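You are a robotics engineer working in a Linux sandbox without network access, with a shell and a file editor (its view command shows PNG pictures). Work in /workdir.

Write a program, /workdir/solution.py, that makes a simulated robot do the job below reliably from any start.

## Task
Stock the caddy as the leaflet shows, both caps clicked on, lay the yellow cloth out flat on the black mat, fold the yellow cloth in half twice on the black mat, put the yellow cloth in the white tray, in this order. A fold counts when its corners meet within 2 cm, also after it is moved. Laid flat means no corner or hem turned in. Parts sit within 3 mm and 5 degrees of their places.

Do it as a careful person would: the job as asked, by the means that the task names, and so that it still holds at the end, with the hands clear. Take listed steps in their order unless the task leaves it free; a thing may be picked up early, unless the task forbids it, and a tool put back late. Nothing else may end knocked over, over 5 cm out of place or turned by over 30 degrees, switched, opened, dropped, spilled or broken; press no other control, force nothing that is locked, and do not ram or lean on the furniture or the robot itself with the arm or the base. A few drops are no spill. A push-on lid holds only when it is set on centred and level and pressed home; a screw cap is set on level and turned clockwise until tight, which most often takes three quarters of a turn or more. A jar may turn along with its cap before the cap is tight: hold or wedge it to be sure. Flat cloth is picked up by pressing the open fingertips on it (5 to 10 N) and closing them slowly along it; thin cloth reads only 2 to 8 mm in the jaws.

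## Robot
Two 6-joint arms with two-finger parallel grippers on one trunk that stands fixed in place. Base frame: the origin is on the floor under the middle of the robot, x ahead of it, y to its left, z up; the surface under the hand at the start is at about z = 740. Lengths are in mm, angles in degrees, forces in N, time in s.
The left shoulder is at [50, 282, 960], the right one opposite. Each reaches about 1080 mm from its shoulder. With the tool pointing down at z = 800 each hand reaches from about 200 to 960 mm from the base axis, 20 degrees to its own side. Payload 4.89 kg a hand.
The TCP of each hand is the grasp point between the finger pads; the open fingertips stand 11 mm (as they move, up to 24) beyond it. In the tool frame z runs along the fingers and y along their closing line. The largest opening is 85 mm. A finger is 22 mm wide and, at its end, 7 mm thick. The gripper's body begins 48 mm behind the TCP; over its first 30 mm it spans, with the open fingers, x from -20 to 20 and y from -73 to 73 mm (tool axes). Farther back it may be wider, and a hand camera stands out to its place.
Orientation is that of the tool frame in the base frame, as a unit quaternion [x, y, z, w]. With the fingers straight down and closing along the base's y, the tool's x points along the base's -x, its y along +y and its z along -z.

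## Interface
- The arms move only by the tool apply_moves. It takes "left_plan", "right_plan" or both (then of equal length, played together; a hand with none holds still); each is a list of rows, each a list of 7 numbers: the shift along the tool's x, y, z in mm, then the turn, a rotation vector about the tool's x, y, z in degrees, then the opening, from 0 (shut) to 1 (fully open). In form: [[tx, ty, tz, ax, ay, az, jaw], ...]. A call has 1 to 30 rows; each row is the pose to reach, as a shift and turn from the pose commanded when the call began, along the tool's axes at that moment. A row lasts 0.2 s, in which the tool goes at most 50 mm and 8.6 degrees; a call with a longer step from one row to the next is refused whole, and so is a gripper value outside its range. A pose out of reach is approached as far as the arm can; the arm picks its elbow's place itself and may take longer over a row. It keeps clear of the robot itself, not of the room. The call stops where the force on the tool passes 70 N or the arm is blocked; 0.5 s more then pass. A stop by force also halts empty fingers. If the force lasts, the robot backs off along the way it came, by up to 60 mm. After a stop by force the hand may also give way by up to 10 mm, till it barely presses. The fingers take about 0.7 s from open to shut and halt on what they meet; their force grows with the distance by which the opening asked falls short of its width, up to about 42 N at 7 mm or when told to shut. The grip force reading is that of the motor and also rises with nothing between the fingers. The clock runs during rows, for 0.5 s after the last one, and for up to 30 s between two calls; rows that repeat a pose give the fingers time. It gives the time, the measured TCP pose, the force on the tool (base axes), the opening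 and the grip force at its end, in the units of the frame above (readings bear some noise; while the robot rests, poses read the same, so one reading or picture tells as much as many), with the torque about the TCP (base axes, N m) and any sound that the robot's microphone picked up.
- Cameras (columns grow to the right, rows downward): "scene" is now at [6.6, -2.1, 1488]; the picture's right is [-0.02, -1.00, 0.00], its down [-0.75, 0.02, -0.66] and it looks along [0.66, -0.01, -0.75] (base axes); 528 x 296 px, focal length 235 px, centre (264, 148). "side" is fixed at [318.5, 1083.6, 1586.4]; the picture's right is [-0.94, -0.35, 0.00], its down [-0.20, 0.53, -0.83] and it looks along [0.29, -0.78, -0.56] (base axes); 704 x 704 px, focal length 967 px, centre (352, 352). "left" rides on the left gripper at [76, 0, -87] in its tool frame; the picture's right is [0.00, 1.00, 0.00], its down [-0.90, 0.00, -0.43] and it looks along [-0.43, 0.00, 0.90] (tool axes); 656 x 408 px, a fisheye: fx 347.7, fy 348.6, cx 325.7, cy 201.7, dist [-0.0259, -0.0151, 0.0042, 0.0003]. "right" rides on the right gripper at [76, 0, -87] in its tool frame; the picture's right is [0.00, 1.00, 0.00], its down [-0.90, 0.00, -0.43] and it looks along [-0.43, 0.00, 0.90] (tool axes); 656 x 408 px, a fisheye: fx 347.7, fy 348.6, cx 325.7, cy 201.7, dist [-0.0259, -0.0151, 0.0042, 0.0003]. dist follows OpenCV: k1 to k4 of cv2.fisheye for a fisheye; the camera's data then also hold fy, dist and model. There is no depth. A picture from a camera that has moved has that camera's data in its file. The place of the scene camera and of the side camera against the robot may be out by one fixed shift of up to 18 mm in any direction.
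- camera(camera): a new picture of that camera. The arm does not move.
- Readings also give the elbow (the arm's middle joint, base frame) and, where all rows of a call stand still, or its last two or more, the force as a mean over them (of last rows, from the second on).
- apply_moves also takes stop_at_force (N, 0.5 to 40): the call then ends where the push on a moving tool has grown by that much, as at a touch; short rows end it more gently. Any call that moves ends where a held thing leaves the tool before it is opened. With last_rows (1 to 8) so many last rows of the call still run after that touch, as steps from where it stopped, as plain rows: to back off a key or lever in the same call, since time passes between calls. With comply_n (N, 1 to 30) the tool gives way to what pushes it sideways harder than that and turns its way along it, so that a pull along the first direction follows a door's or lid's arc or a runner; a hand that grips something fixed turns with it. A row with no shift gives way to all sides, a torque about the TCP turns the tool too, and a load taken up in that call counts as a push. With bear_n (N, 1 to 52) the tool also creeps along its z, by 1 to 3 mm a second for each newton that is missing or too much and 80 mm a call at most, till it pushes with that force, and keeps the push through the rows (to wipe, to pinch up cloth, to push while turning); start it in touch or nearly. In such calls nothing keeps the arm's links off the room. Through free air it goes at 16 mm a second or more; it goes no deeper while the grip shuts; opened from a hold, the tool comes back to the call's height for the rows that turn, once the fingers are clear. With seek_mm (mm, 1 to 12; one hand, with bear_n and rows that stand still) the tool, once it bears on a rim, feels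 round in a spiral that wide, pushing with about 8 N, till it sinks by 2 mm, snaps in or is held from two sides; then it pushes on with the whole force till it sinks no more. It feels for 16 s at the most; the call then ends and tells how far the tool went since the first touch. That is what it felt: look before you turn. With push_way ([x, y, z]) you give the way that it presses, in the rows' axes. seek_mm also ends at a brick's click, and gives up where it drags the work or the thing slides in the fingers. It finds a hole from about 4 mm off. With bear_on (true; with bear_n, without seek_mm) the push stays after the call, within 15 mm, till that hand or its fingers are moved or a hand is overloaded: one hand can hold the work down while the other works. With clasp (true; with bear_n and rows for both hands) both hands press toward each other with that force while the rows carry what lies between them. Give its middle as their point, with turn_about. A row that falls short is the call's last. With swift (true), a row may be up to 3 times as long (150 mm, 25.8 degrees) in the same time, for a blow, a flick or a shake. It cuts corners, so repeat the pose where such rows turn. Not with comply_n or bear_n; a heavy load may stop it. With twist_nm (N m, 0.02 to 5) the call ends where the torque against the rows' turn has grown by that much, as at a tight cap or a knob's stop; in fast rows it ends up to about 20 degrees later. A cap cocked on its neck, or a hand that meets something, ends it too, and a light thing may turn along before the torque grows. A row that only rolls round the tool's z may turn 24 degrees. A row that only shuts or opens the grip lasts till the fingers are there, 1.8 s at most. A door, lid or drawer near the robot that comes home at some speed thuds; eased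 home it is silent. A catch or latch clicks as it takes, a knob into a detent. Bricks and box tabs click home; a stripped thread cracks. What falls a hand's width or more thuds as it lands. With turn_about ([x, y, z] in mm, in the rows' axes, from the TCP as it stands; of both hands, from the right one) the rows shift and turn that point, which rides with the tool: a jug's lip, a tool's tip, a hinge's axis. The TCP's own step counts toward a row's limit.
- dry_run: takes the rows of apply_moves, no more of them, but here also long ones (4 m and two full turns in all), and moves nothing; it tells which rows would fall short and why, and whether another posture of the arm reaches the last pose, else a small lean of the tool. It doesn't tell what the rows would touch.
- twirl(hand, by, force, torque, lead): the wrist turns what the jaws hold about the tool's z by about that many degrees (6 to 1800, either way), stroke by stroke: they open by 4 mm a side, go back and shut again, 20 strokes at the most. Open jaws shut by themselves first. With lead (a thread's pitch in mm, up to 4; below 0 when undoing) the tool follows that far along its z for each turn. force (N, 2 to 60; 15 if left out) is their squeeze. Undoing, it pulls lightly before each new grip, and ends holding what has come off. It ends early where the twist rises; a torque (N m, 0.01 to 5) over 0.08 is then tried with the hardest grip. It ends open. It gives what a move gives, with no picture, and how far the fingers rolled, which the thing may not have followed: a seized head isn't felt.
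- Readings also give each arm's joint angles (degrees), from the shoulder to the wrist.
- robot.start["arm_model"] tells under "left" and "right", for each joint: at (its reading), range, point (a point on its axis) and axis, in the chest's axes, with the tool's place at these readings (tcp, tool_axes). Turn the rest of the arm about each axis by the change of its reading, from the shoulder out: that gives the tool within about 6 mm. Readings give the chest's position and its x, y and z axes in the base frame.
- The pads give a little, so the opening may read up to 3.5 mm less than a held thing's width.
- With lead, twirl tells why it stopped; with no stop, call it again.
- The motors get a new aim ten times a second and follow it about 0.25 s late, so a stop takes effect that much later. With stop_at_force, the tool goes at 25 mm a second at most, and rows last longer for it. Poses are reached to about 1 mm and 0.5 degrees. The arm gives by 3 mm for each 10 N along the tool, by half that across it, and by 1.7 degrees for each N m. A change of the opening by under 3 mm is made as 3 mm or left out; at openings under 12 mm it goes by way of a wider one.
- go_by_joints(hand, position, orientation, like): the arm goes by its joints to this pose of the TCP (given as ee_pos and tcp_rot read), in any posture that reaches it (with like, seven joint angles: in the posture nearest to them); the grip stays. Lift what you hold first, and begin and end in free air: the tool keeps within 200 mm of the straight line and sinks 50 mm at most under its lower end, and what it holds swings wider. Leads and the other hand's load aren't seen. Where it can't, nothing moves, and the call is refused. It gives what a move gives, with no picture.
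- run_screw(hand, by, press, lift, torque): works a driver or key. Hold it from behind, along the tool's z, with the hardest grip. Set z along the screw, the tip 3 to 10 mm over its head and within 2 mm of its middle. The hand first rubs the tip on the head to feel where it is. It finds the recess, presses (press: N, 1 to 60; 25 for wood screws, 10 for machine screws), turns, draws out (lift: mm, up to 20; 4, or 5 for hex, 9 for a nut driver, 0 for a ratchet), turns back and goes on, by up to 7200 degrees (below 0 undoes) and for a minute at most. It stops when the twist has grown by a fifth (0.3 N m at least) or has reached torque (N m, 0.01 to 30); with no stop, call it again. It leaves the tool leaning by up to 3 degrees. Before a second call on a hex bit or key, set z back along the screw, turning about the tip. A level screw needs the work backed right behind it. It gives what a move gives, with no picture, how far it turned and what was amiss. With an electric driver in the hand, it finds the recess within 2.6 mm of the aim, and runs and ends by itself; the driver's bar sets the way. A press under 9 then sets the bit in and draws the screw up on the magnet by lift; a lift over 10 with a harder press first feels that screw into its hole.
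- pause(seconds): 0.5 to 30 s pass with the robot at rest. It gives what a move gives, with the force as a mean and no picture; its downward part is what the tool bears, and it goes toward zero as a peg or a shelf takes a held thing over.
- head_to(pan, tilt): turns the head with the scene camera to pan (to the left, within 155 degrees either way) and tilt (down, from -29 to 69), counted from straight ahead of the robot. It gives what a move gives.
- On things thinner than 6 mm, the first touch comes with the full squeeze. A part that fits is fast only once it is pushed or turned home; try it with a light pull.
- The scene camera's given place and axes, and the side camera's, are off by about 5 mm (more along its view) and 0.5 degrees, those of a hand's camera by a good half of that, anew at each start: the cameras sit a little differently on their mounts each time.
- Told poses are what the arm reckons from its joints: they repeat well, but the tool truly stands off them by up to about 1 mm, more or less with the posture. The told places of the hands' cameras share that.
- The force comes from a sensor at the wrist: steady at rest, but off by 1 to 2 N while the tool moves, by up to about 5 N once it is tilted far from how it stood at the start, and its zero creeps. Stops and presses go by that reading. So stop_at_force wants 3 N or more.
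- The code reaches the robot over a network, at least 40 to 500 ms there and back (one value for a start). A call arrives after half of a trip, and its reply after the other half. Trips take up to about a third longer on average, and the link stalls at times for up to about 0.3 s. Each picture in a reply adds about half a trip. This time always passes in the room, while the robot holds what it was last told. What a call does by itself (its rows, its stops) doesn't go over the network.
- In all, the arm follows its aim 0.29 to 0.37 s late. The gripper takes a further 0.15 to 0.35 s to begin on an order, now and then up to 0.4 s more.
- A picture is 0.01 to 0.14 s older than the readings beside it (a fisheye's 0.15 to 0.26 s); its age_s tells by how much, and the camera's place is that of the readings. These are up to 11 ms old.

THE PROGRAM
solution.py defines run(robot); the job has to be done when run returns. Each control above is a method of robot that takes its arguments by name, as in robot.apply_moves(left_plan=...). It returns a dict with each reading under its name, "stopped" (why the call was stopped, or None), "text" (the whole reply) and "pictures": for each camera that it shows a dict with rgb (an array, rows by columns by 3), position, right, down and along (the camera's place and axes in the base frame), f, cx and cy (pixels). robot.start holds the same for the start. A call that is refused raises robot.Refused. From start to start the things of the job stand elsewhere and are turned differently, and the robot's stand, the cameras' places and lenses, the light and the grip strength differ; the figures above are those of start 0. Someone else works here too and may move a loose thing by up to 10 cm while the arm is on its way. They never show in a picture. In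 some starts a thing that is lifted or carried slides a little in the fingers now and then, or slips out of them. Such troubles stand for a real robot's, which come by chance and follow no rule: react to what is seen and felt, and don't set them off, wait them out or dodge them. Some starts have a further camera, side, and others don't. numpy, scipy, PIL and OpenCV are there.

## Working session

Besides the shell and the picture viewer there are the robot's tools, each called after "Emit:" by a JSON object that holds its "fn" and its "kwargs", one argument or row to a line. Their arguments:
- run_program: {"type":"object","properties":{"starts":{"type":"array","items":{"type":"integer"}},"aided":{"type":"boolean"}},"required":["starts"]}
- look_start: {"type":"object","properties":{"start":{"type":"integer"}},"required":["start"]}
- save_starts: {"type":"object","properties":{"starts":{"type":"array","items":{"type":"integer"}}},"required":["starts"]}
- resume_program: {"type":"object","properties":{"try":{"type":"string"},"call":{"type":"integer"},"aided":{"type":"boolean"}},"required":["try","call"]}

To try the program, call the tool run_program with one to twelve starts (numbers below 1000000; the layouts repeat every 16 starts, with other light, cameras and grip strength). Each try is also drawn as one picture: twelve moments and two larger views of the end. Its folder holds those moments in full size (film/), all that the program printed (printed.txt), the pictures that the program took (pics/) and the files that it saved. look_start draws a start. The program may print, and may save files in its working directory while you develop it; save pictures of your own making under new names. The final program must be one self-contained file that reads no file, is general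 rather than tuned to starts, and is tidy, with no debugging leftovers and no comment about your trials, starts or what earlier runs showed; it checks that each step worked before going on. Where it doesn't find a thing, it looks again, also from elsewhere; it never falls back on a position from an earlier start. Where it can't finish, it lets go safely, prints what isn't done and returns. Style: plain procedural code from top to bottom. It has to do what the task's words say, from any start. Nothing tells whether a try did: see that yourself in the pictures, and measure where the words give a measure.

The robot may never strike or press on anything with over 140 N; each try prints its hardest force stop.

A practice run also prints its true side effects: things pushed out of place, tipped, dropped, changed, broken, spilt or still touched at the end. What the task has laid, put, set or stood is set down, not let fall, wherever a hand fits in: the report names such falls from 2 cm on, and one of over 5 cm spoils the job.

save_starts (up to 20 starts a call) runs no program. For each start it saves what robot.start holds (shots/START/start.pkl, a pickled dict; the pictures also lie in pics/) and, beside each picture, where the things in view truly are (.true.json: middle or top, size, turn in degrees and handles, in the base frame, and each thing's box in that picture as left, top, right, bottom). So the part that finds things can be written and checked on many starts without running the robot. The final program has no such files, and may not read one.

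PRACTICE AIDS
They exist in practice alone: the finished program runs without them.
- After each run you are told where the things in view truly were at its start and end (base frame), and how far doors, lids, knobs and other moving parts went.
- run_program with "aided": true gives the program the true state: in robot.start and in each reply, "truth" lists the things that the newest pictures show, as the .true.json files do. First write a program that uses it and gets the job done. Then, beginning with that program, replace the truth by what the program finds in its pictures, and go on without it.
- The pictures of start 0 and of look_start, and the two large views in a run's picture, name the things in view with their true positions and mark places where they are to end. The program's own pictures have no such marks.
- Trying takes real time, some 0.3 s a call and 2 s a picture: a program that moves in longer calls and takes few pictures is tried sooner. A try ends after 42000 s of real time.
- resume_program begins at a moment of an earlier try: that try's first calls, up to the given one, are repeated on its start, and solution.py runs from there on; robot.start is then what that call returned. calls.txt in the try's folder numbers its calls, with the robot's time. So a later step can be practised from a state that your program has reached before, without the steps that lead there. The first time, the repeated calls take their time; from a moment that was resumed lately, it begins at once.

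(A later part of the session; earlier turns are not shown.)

```bash
cd /workdir && cat src/j_fold.py src/x_main.py src/z_debug.py; cat x_cloth.py x_lib.py x_e4.py mk.py
```

```text
# ---------------------------------------------------------------- folding and putting away

def corner_at(robot, hand, guess, outward):
    """Where a corner of the cloth lies by now, as the camera of a hand near it shows."""
    outline, _ = trace_outline([look(robot, hand)], guess - 70, guess + 70, MAT + 1)
    if outline is None:
        return guess
    corner = outline[(outline @ outward).argmax()]
    trace("corner", hand, corner, corner - guess)
    return corner if length(corner - guess) < 35 else guess


def fold_in_half(robot, room, outline):
    """One side goes over onto the opposite one. Past the top of the arc, each hand takes aim at its own corner."""
    quad = take_at_edge(robot, room, outline)
    if quad is None:
        return
    way, span = left_of(unit(quad[2] - quad[3])), span_now()
    starts = np.array([fingertips(hand)[:2] for hand in HANDS])
    overhang = TABLE_EDGE - in_mat(room["mat"], quad[:2])[:, :1]
    landing = overhang * way + np.array(V["l1"] if span > 220 else V["l2"]) @ [way, left_of(way)]
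    outward = np.array([side * left_of(way) for side in SIDE.values()])

    def arc(corners, angles):
        ends = corners - landing
        stations = []
        for a in angles:
            left, right = (starts + ends - np.cos(a) * (ends - starts)) / 2
            apart = min(length(left - right), span + 7 * (span > 220))
            middle = (left + right) / 2 if span > 220 else left + apart / 2 * unit(right - left)
            stations.append(side_by_side(at(middle, MAT + 11 + 70 * np.sin(a)), heading(left - right) - 90, np.interp(a, [0.7, 2.6], [TILT, -15]), apart))
        return carry(robot, through(stations), step=25, ease=2, settle=1)

    if arc(quad[:1:-1], np.linspace(0.35, 2.1, 6)):
        corners = np.array([corner_at(robot, *aim) for aim in zip(HANDS, quad[:1:-1], way + outward)])
        if arc(corners, np.linspace(2.45, np.pi, 3)):
            keep("shot", [look(robot, "right")])
            jaws(robot, HANDS, 45)


def over_tray(tray, x, z):
    """Poses of both hands over the tray, leaning toward the robot as their reach needs and their shoulders allow."""
    for lean in (25, 30, 20, 35, 15, 40, 10, 45, 5, 50, 0, 55, 60):
        poses = side_by_side(at(on_mat(tray, x, 0), MAT + z), heading(tray[1][:, 0]), lean)
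        if not cramped(poses) and all(overreach(hand, place, axes[:, 2]) < 0 for hand, (place, axes) in poses.items()):
            return poses
    raise Stuck("the white tray is out of reach")


def hang_over_tray(robot, room):
    """Lift the cloth and bring it over the tray, wherever that is by then. True if it hangs there."""
    mat = room["mat"]
    held = (fingertips("left") + fingertips("right")) / 2
    lift = [side_by_side(held + mat[1] @ [x, 0, z], heading(mat[1][:, 0]), lean) for x, z, lean in ((25, 70, 25), (100, 175, 15))]
    if not carry(robot, through(lift), step=25, ease=3):
        return False
    keep("shot", [look(robot, hand) for hand in HANDS])
    for _ in range(3):
        if not carry(robot, through([over_tray(room["tray"], 30, 185)]), step=25, ease=4, settle=2):
            return False
        before = room["tray"]
        room["tray"] = tray_in([look(robot, hand) for hand in HANDS], before[0][:2]) or before
        if length(room["tray"][0] - before[0]) < 15:
            break
    return True


def put_away(robot, room, outline):
    """Take the folded cloth by its hems, let it hang, and lay it into the tray with its crease first."""
    room["tray"] = find_tray(robot, room["mat"])
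    if take_at_edge(robot, room, outline) is not None and hang_over_tray(robot, room):
        laying = [over_tray(room["tray"], x, z) for x, z in ((74, 160), (74, 120), (8, 82), (-25, 44), (-37, 14))]
        if carry(robot, through(laying), step=15, ease=3):
            jaws(robot, HANDS, 36)
            away = [room["tray"][1] @ [x, 0, z] for x, z in ((-20, 3), (-30, 30), (-10, 90))]
            go_through(robot, {hand: [(pose(hand)[0] + step,) for step in away] for hand in HANDS}, step=10)


def in_tray(tray, outline):
    return outside_box(in_mat(tray, outline), TRAY_HALF, TRAY_HALF).max() < -1


def fold_and_put_away(robot, mat, caddy):
    """Each step is judged by how the cloth lies after it. After a spoilt one the cloth is laid out afresh."""
    lane = lane_of(mat)
    middle = at(on_mat(mat, np.clip(620 - mat[0][0], -60, 25), lane[0] + 20), MAT), mat[1]
    room = dict(mat=mat, caddy=caddy, tray=find_tray(robot, mat), lane=lane, middle=middle, tries=0)
    outline, folds = see_cloth(robot, mat), 0
    for _ in range(24):
        if folds == 0:
            outline = spread_cloth(robot, room, outline)
        trace("DO", ["fold1", "fold2", "tray"][folds])
        if folds < 2:
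            fold_in_half(robot, room, outline)
        else:
            put_away(robot, room, outline)
        outline = stand_back(robot, mat)
        if folds < 2 and lies_folded(outline, folds + 1) and on_the_mat(mat, outline):
            folds += 1
        elif not (folds and lies_folded(outline, folds)):
            folds = 0
        elif in_tray(room["tray"], outline):
            return
    raise Stuck("the cloth could not be folded and put in the tray")


def run(robot):
    note(robot.start)
    for hand in HANDS:
        asked[hand], mount[hand] = FULL, np.zeros(6)
    try:
        park(robot, ["right"])
        mat = find_mat(robot, "left")
        caddy = stock_caddy(robot, mat)
        park(robot, ["left"])
        find_mat(robot, "right")
        fold_and_put_away(robot, mat, caddy)
        park(robot, HANDS)
        print("Done.")
    except (Stuck, robot.Refused) as trouble:
        print("Not done:", trouble)


import pickle as _pk, time as _time, sys as _sys
np.set_printoptions(precision=2, suppress=True, linewidth=220)
_log = []
_n = [0]
_C = []
def _w(*a):
    with open('log.txt', 'a') as f: f.write(' '.join('%.2f' % x if isinstance(x, (float, np.floating)) else str(x).replace('\n', '') for x in a) + '\n')
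def trace(*a): _w('  #', *a)
def keep(name, obj):
    if name == 'outline' and _C:
        c = np.array(_C[0]['own_corners']); _w('  # TRUE', c.astype(int).tolist(), _C[0]['lies_open'], _C[0]['top_z'], 'CENTRE', *((obj[1].min(0) + obj[1].max(0)) / 2 if obj[1] is not None else (0, 0)), 'gaps', sorted(round(float(length(c[i] - c[j]))) for i in range(4) for j in range(i)))
    if name == 'outline' and obj[1] is not None:
        views, o = obj; c = (o.min(0) + o.max(0)) / 2; g = at(plan_grid(c - 230, c + 230, 1.0)[:460, :460], MAT + 2)
        w = [shown(v, g) * unit(v['position'] - g)[..., 2] ** 16 + 1e-12 for v in views]
        im = (sum(a[..., None] * sample(v['rgb'], project(v, g)) for a, v in zip(w, views)) / sum(w)[..., None]).astype(np.uint8)
        for p in o[::3]: cv2.circle(im, tuple(np.round(p - c + 230).astype(int)[::-1].tolist()), 0, (255, 0, 0), -1)
        cv2.imwrite('o%03d.png' % _n[0], im[::-1, ::-1, ::-1])
_T0 = _time.time()
LIMIT = 3300
class _Spy:
    def __init__(self, robot): self.r = robot; self.start = robot.start; self.Refused = robot.Refused; self.T = {}
    def __getattr__(self, name):
        f = getattr(self.r, name)
        def call(**k):
            if _time.time() - _T0 > LIMIT: raise Stuck('time')
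            t0 = _time.time(); r = f(**k); _n[0] += 1
            fr = _sys._getframe(1); names = []
            while fr and fr.f_code.co_name != 'run': names.append(fr.f_code.co_name); fr = fr.f_back
            who = '/'.join([n for n in names if n not in ('play', 'go_all', 'go', 'look', 'look_from')][:2][::-1])
            if name == 'camera':
                p = r['pictures'][k['camera']]
                _pk.dump((dict(p, rgb=None), r.get('truth'), {a: b for a, b in now.items() if a not in ('pictures', 'arm_model')}, dict(mount), dict(neutral)), open('%03d_%s.pkl' % (_n[0], k['camera']), 'wb'))
                new = []
                for t in r.get('truth') or []:
                    if t['name'] == 'yellow cloth': _C[:] = [t]; v = (np.array(t['own_corners']).astype(int).tolist(), t['lies_open'], t['top_z'])
                    elif 'tilt' in t: v = ([int(x) for x in t['centre']], t['tilt'])
                    else: continue
                    if self.T.get(t['name']) != v: new.append((t['name'], *v))
                    self.T[t['name']] = v
                _w(_n[0], 'CAM', k['camera'], who, *new)
            elif name != 'dry_run':
                hs = [h for h in HANDS if h + '_plan' in k] or HANDS
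                _w(_n[0], who, len(k.get(hs[0] + '_plan', [])), 't%.0f' % r['time_s'], '%.0fs' % (_time.time() - t0),
                   *['%s %s F%s w%s g%.0f' % (h[0], r[h + '_ee_pos'], [round(x) for x in r[h + '_force']], r[h + '_width'], r[h + '_finger_force']) for h in hs],
                   (r['stopped'] or '')[11:75], r.get('heard', ''), *[a[:40] for a in r if 'approached' in a or 'meet' in a])
            return r
        return call
_run = run
def run(robot):
    t0 = _time.time()
    _run(_Spy(robot))
    _w('real time', _time.time() - t0)
V = dict(face=13, sink=1.5, less=4, tries=1, bite=36, l1=[[4, 15], [1, -6]], l2=[[3, 22], [5, -19]], over=0, xs=[-4, -5, -9, -7, 1], zs=[-34, -26, -16, -5, 11], **{'in': 52})
V = dict(face=13, sink=1.5, less=4, tries=1, bite=36, l1=[[4, 15], [1, -6]], l2=[[3, 22], [5, -19]], over=0, xs=[-4, -5, -9, -7, 1], zs=[-34, -26, -16, -5, 11], **{'in': 52})
def begin(robot):
    note(robot.start)
    T = {t["name"]: t for t in robot.camera(camera="scene")["truth"]}
    m, yaw, ml, mr, nl, nr = min(SETUP, key=lambda s: length(np.array(s[0]) - T["black mat"]["top"][:2]))
    for hand in HANDS:
        asked[hand] = min(now[hand + "_width"], FULL) if now[hand + "_width"] > 11 else 0
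    mount.update(left=np.array(ml), right=np.array(mr)); neutral.update(left=np.array(nl), right=np.array(nr))
    mat = [np.array([*m, 742.]), turn(UP * yaw)]
    caddy = (np.array(T["cleaning caddy"]["centre"]), turn(UP * T["cleaning caddy"]["yaw"]))
    t = T["white tray"]
    return dict(mat=mat, caddy=caddy, tray=(np.array(t.get("top", t.get("centre"))), turn(UP * wrap(t["yaw"], 90))), lane=lane_of(mat), middle=(at(on_mat(mat, np.clip(620 - mat[0][0], -60, 25), lane_of(mat)[0] + 20), MAT), mat[1]))

def truth(robot, cam="right"):
    T = {t["name"]: t for t in robot.camera(camera=cam)["truth"]}
    return np.array(T["yellow cloth"]["own_corners"]) if "yellow cloth" in T else None

def peek(robot, what, hand="left"):
    T = {t["name"]: t for t in robot.camera(camera=hand)["truth"]}
    if "yellow cloth" in T:
        c = np.array(T["yellow cloth"]["own_corners"]); trace("REL", what, c[1, :2].astype(int).tolist(), (c - [*c[1, :2], 743]).astype(int).tolist())

def nudge(robot, hand, place, by, force=5, opening=0):
    way = unit(by)
    grip = (np.array(place, float), left_of(way), wrap(heading(way), 180))
    hover(robot, {hand: grip}, opening, 0)
    play(robot, {hand: [(*pose(hand), opening)] * 9}, bear_n=force)
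    p, a = pose(hand)
    play(robot, {hand: [(p + at(by, 0) * s, a, opening) for s in (.2, .4, .6, .8, 1, 1)]}, bear_n=force)
    rise(robot, [hand], 830, step=15)
def run(robot):
    room = begin(robot)
    outline = see_cloth(robot, room["mat"]); trace("DO open")
    if take_anywhere(robot, room, outline, V["tries"]):
        open_out(robot, room, 8)
    lies_flat(stand_back(robot, room["mat"]))
import sys,re,subprocess,glob
run,x=sys.argv[1:3]; S=[]
for d in glob.glob('runs/%s*'%run):
    L=[l for l in open(d+'/log.txt') if l.startswith('  # mat')]
    P=[[list(map(float,g.split())) for g in re.findall(r'\[([^]]*)\]',l)] for l in L]
    if len(L)>1: S.append((P[0][0][:2],float(L[0].split(']')[1].split()[0]),P[0][1],P[1][1],P[0][2],P[1][2]))
open('x_tmp.py','w').write(open('x_lib.py').read()+'\nSETUP = %r\n'%(S,)+open(x).read())
subprocess.run(['python3','build.py','x_tmp.py'])
```

```bash
cd /workdir && cat src/c_vision.py; cat summ.py; cat fs.sh rs.sh cs.sh lg.sh; cat t23.py; cat ch.py
```

```text
# ---------------------------------------------------------------- pictures

def make_view(picture, hand, readings):
    view = dict(picture, hand=hand)
    view["axes"] = np.array([picture["right"], picture["down"], picture["along"]], float)
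    view["smooth"] = cv2.GaussianBlur(picture["rgb"].astype(np.float32), (0, 0), 0.8)
    view["tones"] = tones(view["smooth"])
    view["relief"] = tones(view["smooth"] + 20) * np.float32([1.6, 2.0, 1.0])
    place, axes = pose(hand, readings)
    half, end = readings[hand + "_width"] / 2, tip(readings[hand + "_width"])
    clear = np.ones(picture["rgb"].shape[:2], np.float32)
    for side in (-1, 1):
        pad = [(x, half + y, end + z) for x in (-12, 12) for y in (-1, 9) for z in (1, -45)]
        link = [(x, half + y, end + z) for x in (-15, 15) for y, z in ((0, -36), (9, -22), (30, -40), (36, -62), (0, -62))]
        for corners in (pad, link):
            pixels = project(view, place + (np.array(corners) * [1, side, 1]) @ axes.T)
            cv2.fillConvexPoly(clear, cv2.convexHull(np.round(pixels).astype(np.int32)), 0)
    clear[:3] = clear[-25:] = clear[:, :3] = clear[:, -3:] = 0
    view["clear"] = clear
    return view


def look(robot, hand):
    return make_view(robot.camera(camera=hand)["pictures"][hand], hand, now)


def look_from(robot, hand, place, yaw, pitch=0.0):
    """Put the hand's camera at this place, or as near as it reaches, and take a picture."""
    axes = down(yaw, pitch)
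    place = place - axes @ CAMERA
    while overreach(hand, place, axes[:, 2]) > 0:
        place = place + 10 * at(unit(ARM_BASE[hand] - place[:2]), 0)
    go(robot, hand, place, axes, settle=2)
    return look(robot, hand)


def look_both_ways(robot, hand, spot, z):
    """Two opposite views of one spot, which between them show how the camera sits on the hand."""
    yaws = middle_yaw(hand, spot) + np.array([-85, 85])
    if lean_and_yaw(hand, *pose(hand))[3] > yaws.mean():
        yaws = yaws[::-1]
    return [look_from(robot, hand, at(spot[:2] - CAMERA[0] * toward(yaw), z), yaw) for yaw in yaws]


def project(view, points, offset=None):
    """The pixels at which points of the base frame show."""
    offset = mount[view["hand"]] if offset is None else offset
    d = (points - np.asarray(view["position"])) @ (turn(offset[3:]) @ view["axes"]).T + offset[:3]
    r = np.maximum(np.hypot(d[..., 0], d[..., 1]), 1e-9)
    angle = np.minimum(np.arctan2(r, d[..., 2]), 1.5)
    if view.get("model") == "fisheye":
        bent = angle * np.polyval([*view["dist"][::-1], 1], angle ** 2)
    else:
        bent = np.tan(angle)
    return d[..., :2] * (bent / r)[..., None] * [view["f"], view.get("fy", view["f"])] + [view["cx"], view["cy"]]


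def sample(image, pixels):
    """Values of an image at pixels of any array shape; zero outside."""
    flat = np.asarray(pixels, np.float32).reshape(-1, 2)
    block = np.pad(flat, ((0, 256 - len(flat) % 256), (0, 0))).reshape(-1, 256, 2)
    values = cv2.remap(image, block, None, cv2.INTER_LINEAR).reshape(-1, *image.shape[2:])
    return values[:len(flat)].reshape(*pixels.shape[:-1], *image.shape[2:])


def plan_grid(low, high, step):
    """Plan positions, indexed by x and y."""
    return np.stack(np.meshgrid(*(np.arange(a, b, step) for a, b in zip(low, high)), indexing="ij"), -1).astype(float)


def tones(rgb):
    """Warmth, greenness and lightness, on a log scale so that light and colour cast only add to them."""
    r, g, b = np.moveaxis(np.log(rgb + 8), -1, 0)
    return np.stack([r - b, g - (r + b) / 2, g], -1)


def balance(views):
    """Take the black mat, the dark area in front of the robot, as the camera's neutral colour."""
    spots = at(plan_grid((420, -200), (840, 220), 8), MAT)
    seen = np.vstack([sample(v["tones"], project(v, spots))[shown(v, spots) > 0.99] for v in views])
    dark = seen[:, 2] < np.percentile(seen[:, 2], 20) + 0.25
    neutral[views[0]["hand"]] = np.median(seen[dark], 0)


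COLOURS = {  # for warmth, greenness and lightness: the edges (none, full) of each colour
    "teal": ([(-0.1, -0.3)], [(0.14, 0.24)], [(-0.1, 0.3)]),
    "blue": ([(-0.06, -0.18)], [(0.2, 0.14)], []),
    "white": ([(0.42, 0.28), (-0.12, -0.03)], [(0.15, 0.09)], [(0.25, 0.5)]),
    "bristle": ([(0.42, 0.28), (-0.02, 0.07)], [(0.15, 0.09)], [(0.7, 0.45)]),
    "brown": ([(0.62, 0.76), (1.25, 1.1)], [(-0.08, 0.0), (0.22, 0.15)], []),
    "red": ([(0.3, 0.55)], [(-0.03, -0.14)], []),
    "green": ([(-0.35, -0.2), (0.4, 0.25)], [(0.07, 0.16)], []),
    "black": ([(0.35, 0.2), (-0.3, -0.15)], [(0.18, 0.1)], [(0.55, 0.35)]),
    "wood": ([(0.33, 0.45), (0.85, 0.72)], [(0.02, 0.05), (0.16, 0.12)], []),
    "yellow": ([(0.55, 0.8)], [(0.14, 0.24)], []),
}


def colour_at(view, colour, points):
    """How much each point shows this colour, from 0 to 1."""
    if colour not in view:
        tone = view["tones"] - neutral[view["hand"]]
        share = view["clear"].copy()
        for k, limits in enumerate(COLOURS[colour]):
            for none, full in limits:
                share *= ramp(tone[..., k], none, full)
        view[colour] = share
    return sample(view[colour], project(view, points))


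def shown(view, points):
    return colour_at(view, "clear", points)


def edge_pixels(view, points, tangents):
    pixels = project(view, points)
    return pixels, unit(project(view, points + 0.1 * tangents) - pixels)[..., ::-1] * [1, -1]


def edge_support(view, points, tangents):
    """How clearly the picture has edges along these points, summed over their last axis."""
    pixels, normals = edge_pixels(view, points, tangents)
    across, along = (length(sample(view["relief"], pixels + 1.3 * d) - sample(view["relief"], pixels - 1.3 * d))
                     for d in (normals, normals[..., ::-1] * [1, -1]))
    return (np.tanh(np.maximum(across - 1.5 * along, 0) / 0.2) * shown(view, points)).sum(-1)


def nearest_edges(view, points, tangents, reach):
    """For each point of a model's edges: the strongest edge across it, the edge's normal, and whether there is one."""
    pixels, normals = edge_pixels(view, points, tangents)
    steps = np.arange(-reach - 2.25, reach + 2.3, 0.125)
    lines = [sample(view[kind], pixels[:, None] + steps[:, None] * normals[:, None]) for kind in ("relief", "smooth")]
    contrast, slope = (length(line[:, 16:] - line[:, :-16]) for line in lines)
    steps = steps[8:-8]
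    peak = (contrast >= np.roll(contrast, 1, 1)) & (contrast >= np.roll(contrast, -1, 1)) & (np.abs(steps) < reach + 0.7)
    merit = contrast * peak * (1 - 0.3 * (steps / (reach + 2)) ** 2)
    # The log scale finds edges in any light but draws them toward their dark side; the plain values place them.
    close = np.abs(steps - steps[merit.argmax(1), None]) <= 1.25
    found = pixels + steps[(slope * close).argmax(1), None] * normals
    in_view = shown(view, points) > 0.5
    return found, normals, in_view & (merit.max(1) > 0.06), in_view


def fit_edges(views, edges_of, place, axes, slack, reaches=(6, 4, 2.5, 1.5), calibrate=False):
    """Move a model till its edges lie on those in the views.

    slack: how far it may shift (mm) and turn (degrees) along and about its own axes.
    Gives the place, the axes and the share of its edges that were met. With calibrate, the camera's mount is fitted too.
    """
    hand = views[0]["hand"]
    x = np.r_[np.zeros(6), mount[hand] if calibrate else []]
    prior = np.r_[slack, [3, 3, 4, 0.3, 0.3, 0.3] if calibrate else []]

    def moved(x):
        return place + axes @ x[:3], axes @ turn(x[3:6])

    def misses(x):
        p, a = moved(x)
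        offset = x[6:] if calibrate else None
        return np.concatenate([((project(view, p + points @ a.T, offset) - found) * normals).sum(1)
                               for view, points, found, normals in matches])

    for reach in reaches:
        p, a = moved(x)
        matches, count = [], 0
        for view in views:
            points, tangents = edges_of((view["position"] - p) @ a)
            found, normals, good, in_view = nearest_edges(view, p + points @ a.T, tangents @ a.T, reach)
            matches.append((view, points[good], found[good], normals[good]))
            count += in_view.sum()
        scale = reach / 3

        def costs(x):
            miss = misses(x)
            return np.r_[np.sign(miss) * np.sqrt(np.log1p((miss / scale) ** 2)), x / prior]

        x = least_squares(costs, x, x_scale=prior, max_nfev=12).x
        if calibrate:
            mount[hand] = x[6:]
    return (*moved(x), (np.abs(misses(x)) < 0.8).sum() / max(count, 20))


def ring(centre, radius, count=40):
    out = at(toward(np.arange(count) * 360 / count), 0)
    return centre + radius * out, np.cross(UP, out)


def frame_edges(half_x, half_y, trim, count):
    """Points and tangents along the sides of a rectangle, short of its corners."""
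    corners = np.array([[1, 1, 0], [-1, 1, 0], [-1, -1, 0], [1, -1, 0]]) * [half_x, half_y, 0]
    sides = []
    for a, b in zip(corners, np.roll(corners, -1, 0)):
        along = unit(b - a)
        sides.append((np.linspace(a + trim * along, b - trim * along, count), np.tile(along, (count, 1))))
    return sides


def joined(curves):
    return np.vstack([c[0] for c in curves]), np.vstack([c[1] for c in curves])


def match_plan(views, colour, z, low, high, pattern, radius, yaws, step):
    """The best place, yaw and score for a flat pattern of one colour at height z.

    pattern gives, for positions in the thing's own frame, 1 where the colour belongs, -1 where it doesn't, else 0.
    """
    grid = plan_grid(low, high, step)
    seen = sum(shown(view, at(grid, z)) for view in views)
    image = (2 * sum(colour_at(view, colour, at(grid, z)) for view in views) - seen) / np.maximum(seen, 1)
    reach = step * np.ceil(radius / step)
    around = plan_grid((-reach, -reach), (reach + 1, reach + 1), step)
    best = None, 0.0, -1.0
    for yaw in yaws:
        kernel = pattern(around @ turn(UP * yaw)[:2, :2]).astype(np.float32)
        kernel /= np.where(kernel > 0, 2 * (kernel > 0).sum(), 2 * (kernel < 0).sum())
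        score = cv2.filter2D(image, -1, kernel, borderType=cv2.BORDER_CONSTANT)
        if score.max() > best[2]:
            best = grid[np.unravel_index(score.argmax(), score.shape)], yaw, score.max()
    return best


def outside_box(xy, half_x, half_y):
    """How far positions lie outside a rectangle; negative inside."""
    return np.maximum(np.abs(xy[..., 0]) - half_x, np.abs(xy[..., 1]) - half_y)


# ---------------------------------------------------------------- the mat

MAT_HALF = (229.0, 249.5)


def mat_edges(eye):
    return joined(frame_edges(*MAT_HALF, 20, 60))


def mat_pattern(xy):
    out = outside_box(xy, *MAT_HALF)
    return np.where((out > -40) & (out < 15), -np.sign(out), 0)


def find_mat(robot, hand):
    """Find the mat with this hand's camera and calibrate that on it. Gives its middle and axes."""
    side, views = SIDE[hand], []
    for place, yaw, pitch in (((610, 130 * side, 1150), -90 * side, 12), ((520, 0, 1150), 0, 5),
                              ((680, 0, 1150), 0, 15), ((560, -80 * side, 1150), -90 * side, 12)):
        views.append(look_from(robot, hand, place, yaw, pitch))
        if len(views) == 2:
            balance(views)
        if len(views) >= 2:
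            middle, yaw, score = match_plan(views, "black", MAT, (200, -500), (1100, 500), mat_pattern, 360, range(-30, 31, 2), 5)
            if score > 0.3:
                break
    else:
        raise Stuck("the black mat was not found")
    slack = [10, 10, 0.05, 0.05, 0.05, 3]
    *mat, met = fit_edges(views, mat_edges, at(middle, MAT), turn(UP * yaw), slack, (9, 6, 4, 2.5, 1.5), True)
    views += look_both_ways(robot, hand, on_mat(mat, -185, 205 * side), 980)
    *mat, met = fit_edges(views, mat_edges, *mat, slack, (6, 4, 2.5, 1.5), True)
    trace("mat", hand, score, mat[0], heading(mat[1][:, 0]), met, mount[hand], neutral[hand])
    return mat


def on_mat(mat, x, y):
    return (mat[0] + mat[1] @ [x, y, 0])[:2]


def in_mat(mat, points):
    """Plan positions in the mat's own frame."""
    return (np.asarray(points)[..., :2] - mat[0][:2]) @ mat[1][:2, :2]


def floor_at(mat, point):
    return MAT if outside_box(in_mat(mat, point), *MAT_HALF) < 0 else TABLE
import sys,re,glob
for d in sorted(glob.glob('runs/%s_*'%sys.argv[1])):
    if len(sys.argv)>2 and d.split('start')[1] not in sys.argv[2:]: continue
    out=[]; n=0; who=''; on=False
    for l in open(d+'/log.txt'):
        if l.startswith('  # V'): out.append('='.join(l.split()[2:])); continue
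        m=re.match(r'(\d+) (\S+)',l)
        if m:
            n,who=m.groups(); last=l
            if not on: continue
            if 'approached' in l: out.append('SHORT:%s@%s'%(who.split('/')[0],n))
            elif 'left the tool' in l: out.append('LEFT@%s'%n)
            elif 'passed' in l or 'block' in l: out.append('STOP:%s@%s'%(who,n))
            elif 'meet' in l: out.append('MEET@%s'%n)
            if 'pinch/go_through' in l or 'anywhere/jaws' in l or re.search('take_by_faces [5-9] ',l): out.append(''.join(a+'%.0f'%float(b) for a,b in re.findall(r' ([lr]) \[.*?w([\d.]+)',l)))
        elif '# TRUE' in l and 'take_trailing' not in last and 'take_near' not in last: out.append('>%d@%s'%(100*float(l.split(']] ')[1].split()[0]),n)+('g'+l.split('gaps')[1].split(',')[1].strip() if do=='fold1' else 'g'+l.split(',')[-1].strip(' ]\n') if do in('fold2','tray') else '') if on else '')
        elif '# tip' in l: out.append('t%.0f'%float(l.split()[-1]))
        elif '# span' in l: out.append('s%.0f'%float(l.split()[2]))
        elif '# DO' in l: do=l.split()[2]; out.append('| '+do); on=True
    print(d[14:],' '.join(out))
#!/bin/bash
R=$(ls runs | tail -$1 | cut -c1-3 | sort -u)
python3 t23.py fold1 $R; python3 t23.py fold2 $R; for r in $R; do python3 summ.py $r; done
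#!/bin/bash
# summary of the last N resume runs
A=""
for d in $(ls runs | tail -${1:-1}); do echo "== $d"
awk '/^[0-9]/{n=$1} /TRUE/{sub(/# TRUE/,n)} {print}' runs/$d/log.txt | grep -E "${2:-gaps|# [eDi]|# folded|faces 13|approached|left the|passed|meet|real}" | grep -v see_cloth | sed -E "s/\('(cleaning|screen|dusting|swab|spray|battery|bit|pick|leaflet|black|teal|white)[^)]*\) ?//g; s/\('yellow cloth', //; s/, /,/g; s/\.[0-9]+([], )])/\1/g; s/ +/ /g; s/take_at_edge.//; s/CENTRE [^ ]* [^ ]* //" | cut -c1-140
A="$A $d"
done
python3 - $A <<'P'
import sys,glob,cv2,numpy as np
from mont import mont
ims=[];lab=[]
for d in sys.argv[1:]:
    for f in sorted(glob.glob('runs/%s/o*.png'%d)):
        im=cv2.imread(f)[45:-45,45:-45,::-1]; ims.append(np.uint8(np.clip(im*(215/np.percentile(im[...,0],93)),0,255))); lab.append(d[9:]+':'+f[-7:-4])
mont(ims,'v/a.png',7,0.55,lab)
P
D=$(ls runs | tail -$1); for d in $D; do echo == $d; ./lg.sh $d 5 900 'anywhere/jaws|pinch/go_t|# (tip|span|flat)|faces [5-9]|left the|approached|meet|lay_down.*yellow|see_cloth.*yellow' | cut -c1-130; done; python3 ch.py 6 0.55 $D
#!/bin/bash
# lg.sh dir from to [pattern]
awk -v a=$2 -v b=$3 '/^[0-9]/{n=$1} n>=a&&n<=b' runs/$1/log.txt | grep -E "${4:-yellow|#|jaws|left the|real}" | sed -E "s/\('(cleaning|screen|dusting|swab|spray|battery|bit|pick|leaflet|black|teal)[^)]*\) ?//g; s/\('yellow cloth', //; s/, /,/g; s/\.[0-9]([],])/\1/g" | cut -c1-150
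# landing of corners relative to fingertips at release (mat frame)
import sys,re,glob,numpy as np
for d in sorted(sum([glob.glob('runs/%s*'%a) for a in sys.argv[2:]],[])):
    L=open(d+'/log.txt').read().splitlines(); s=int(d.split('start')[1])%16
    yaw=np.radians([-1,2,-4,7,4,3,-7,0,6,2,2,0,3,0,-7,6][s]); R=np.array([[np.cos(yaw),np.sin(yaw),0],[-np.sin(yaw),np.cos(yaw),0],[0,0,1]])
    on=False; S={}; c=None
    I=lambda a:str(np.round(a).astype(int).tolist()).replace(' ','')
    for l in L+['  # DO']:
        if '# DO' in l:
            if on and 'held' in S and 'end' in S:
                a=S['pre']; o=np.argsort(-a[:,0]); far,near=o[:2],o[2:]
                if sys.argv[1]=='fold1':
                    far=far[np.argsort(-a[far,1])]; near=near[np.argsort(-a[near,1])]
                    print(d[5:].replace('_start',':'),'over',I(ov),'droop',I(a[near]-H*[1,1,0]-[0,0,743]),'jaws',I(S['shut'][near]-H),'land',I((S['end'][near]-G)[:,:2]),'gap',I(S['end'][near]-S['end'][far]))
                else:
                    far=far[np.argsort(a[far,2])]; near=near[np.argsort(a[near,2])]; e=S['end']; ref=e[far].mean(0)*[1,1,0]+[0,0,743]
                    print(d[5:].replace('_start',':'),'over',I(ov),'droop',I(a[near]-H[0]*[1,1,0]-[0,0,743]),'jaws',I(S['shut'][near]-H[0]),'land',I((e[near]-G[0])[:,:2]),'far',I(e[far]-ref),'near',I(e[near]-ref),'max',I(max(np.linalg.norm(p-q) for p in e for q in e)))
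            on=sys.argv[1] in l; S={}
        m=re.search(r"'yellow cloth', (\[\[.*?\]\])",l)
        if m: c=np.array(eval(m[1]),float)@R.T
        if not on: continue
        if '# edge' in l: S['pre']=c; ov=np.array(l.split('[')[1].split(']')[0].split(),float)
        if re.search('take_by_faces [5-9] ',l): H=np.array([eval(p) for p in re.findall(r' [lr] (\[.*?\])',l)])@R.T+[14,0,-20]
        if 'fold_in_half/jaws' in l: G=np.array([eval(p) for p in re.findall(r' [lr] (\[.*?\])',l)])@R.T+[-6.3,0,-23]+(np.array([[0,2.5,0],[0,-2.5,0]])*(1 if sys.argv[1]=='fold1' else -1))
        if 'CAM' in l and 'take_by_faces' in l: S['shut']=c
        if 'CAM' in l and 'fold_in_half' in l and 'held' not in S: S['held']=c
        if '# folded?' in l: S['end']=c
# chain pictures of runs: outlines (true corners, grips) and scene shots while hanging. ch.py cols scale dir[:from-to] ...
import sys,re,cv2,numpy as np,dev
from mont import mont
ims=[];lab=[]
for a in sys.argv[3:]:
    d,_,r=a.partition(':'); lo,hi=map(int,(r or '0-9999').split('-')); n=0; cur=None
    L=open('runs/%s/log.txt'%d).read().splitlines()
    for i,l in enumerate(L):
        if l[0].isdigit(): n=int(l.split()[0])
        if not lo<=n<=hi: continue
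        if 'carry' in l and ' l [' in l and ' r [' in l: H=np.array([eval(p) for p in re.findall(r' [lr] (\[.*?\])',l)])
        if 'CAM scene' in l and 'draw_out' in l:
            continue; im=np.pad(v['rgb'],((99,99),(99,99),(0,0)))[u[1]+99-62:u[1]+99+62,u[0]+99-75:u[0]+99+75]
            ims.append(cv2.resize(im,(400,430),interpolation=cv2.INTER_CUBIC)); lab.append('%d s%s'%(n,L[i-1].split(')')[1].split()[0]))
        if '# TRUE' in l:
            c=np.array(eval(l[l.index('[['):l.index(']]')+2])); im=cv2.imread('runs/%s/o%03d.png'%(d,n))
            if im is None: continue
            m=re.search(r'CENTRE (\S+) (\S+)',l); mid=np.array([float(m[1]),float(m[2])])
            im=np.uint8(np.clip(im[...,::-1]*(215/np.percentile(im[...,2],93)),0,255)).copy()
            px=lambda p,mid=mid:(int(229-(p[1]-mid[1])),int(229-(p[0]-mid[0])))
            for k,p in enumerate(c): cv2.circle(im,px(p),5,[(255,0,0),(0,255,0),(60,120,255),(255,255,255)][k],-1)
            ims.append(im[15:-15,30:-30]); lab.append('%s:%d'%(d[9:],n)); cur=(im,px)
        if cur and 'pinch/go_through' in l:
            for p in re.findall(r' [lr] (\[.*?\])',l): cv2.drawMarker(cur[0],cur[1](eval(p)),(255,0,255),cv2.MARKER_CROSS,16,2)
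mont(ims,'v/a.png',int(sys.argv[1]),float(sys.argv[2]),lab)
```

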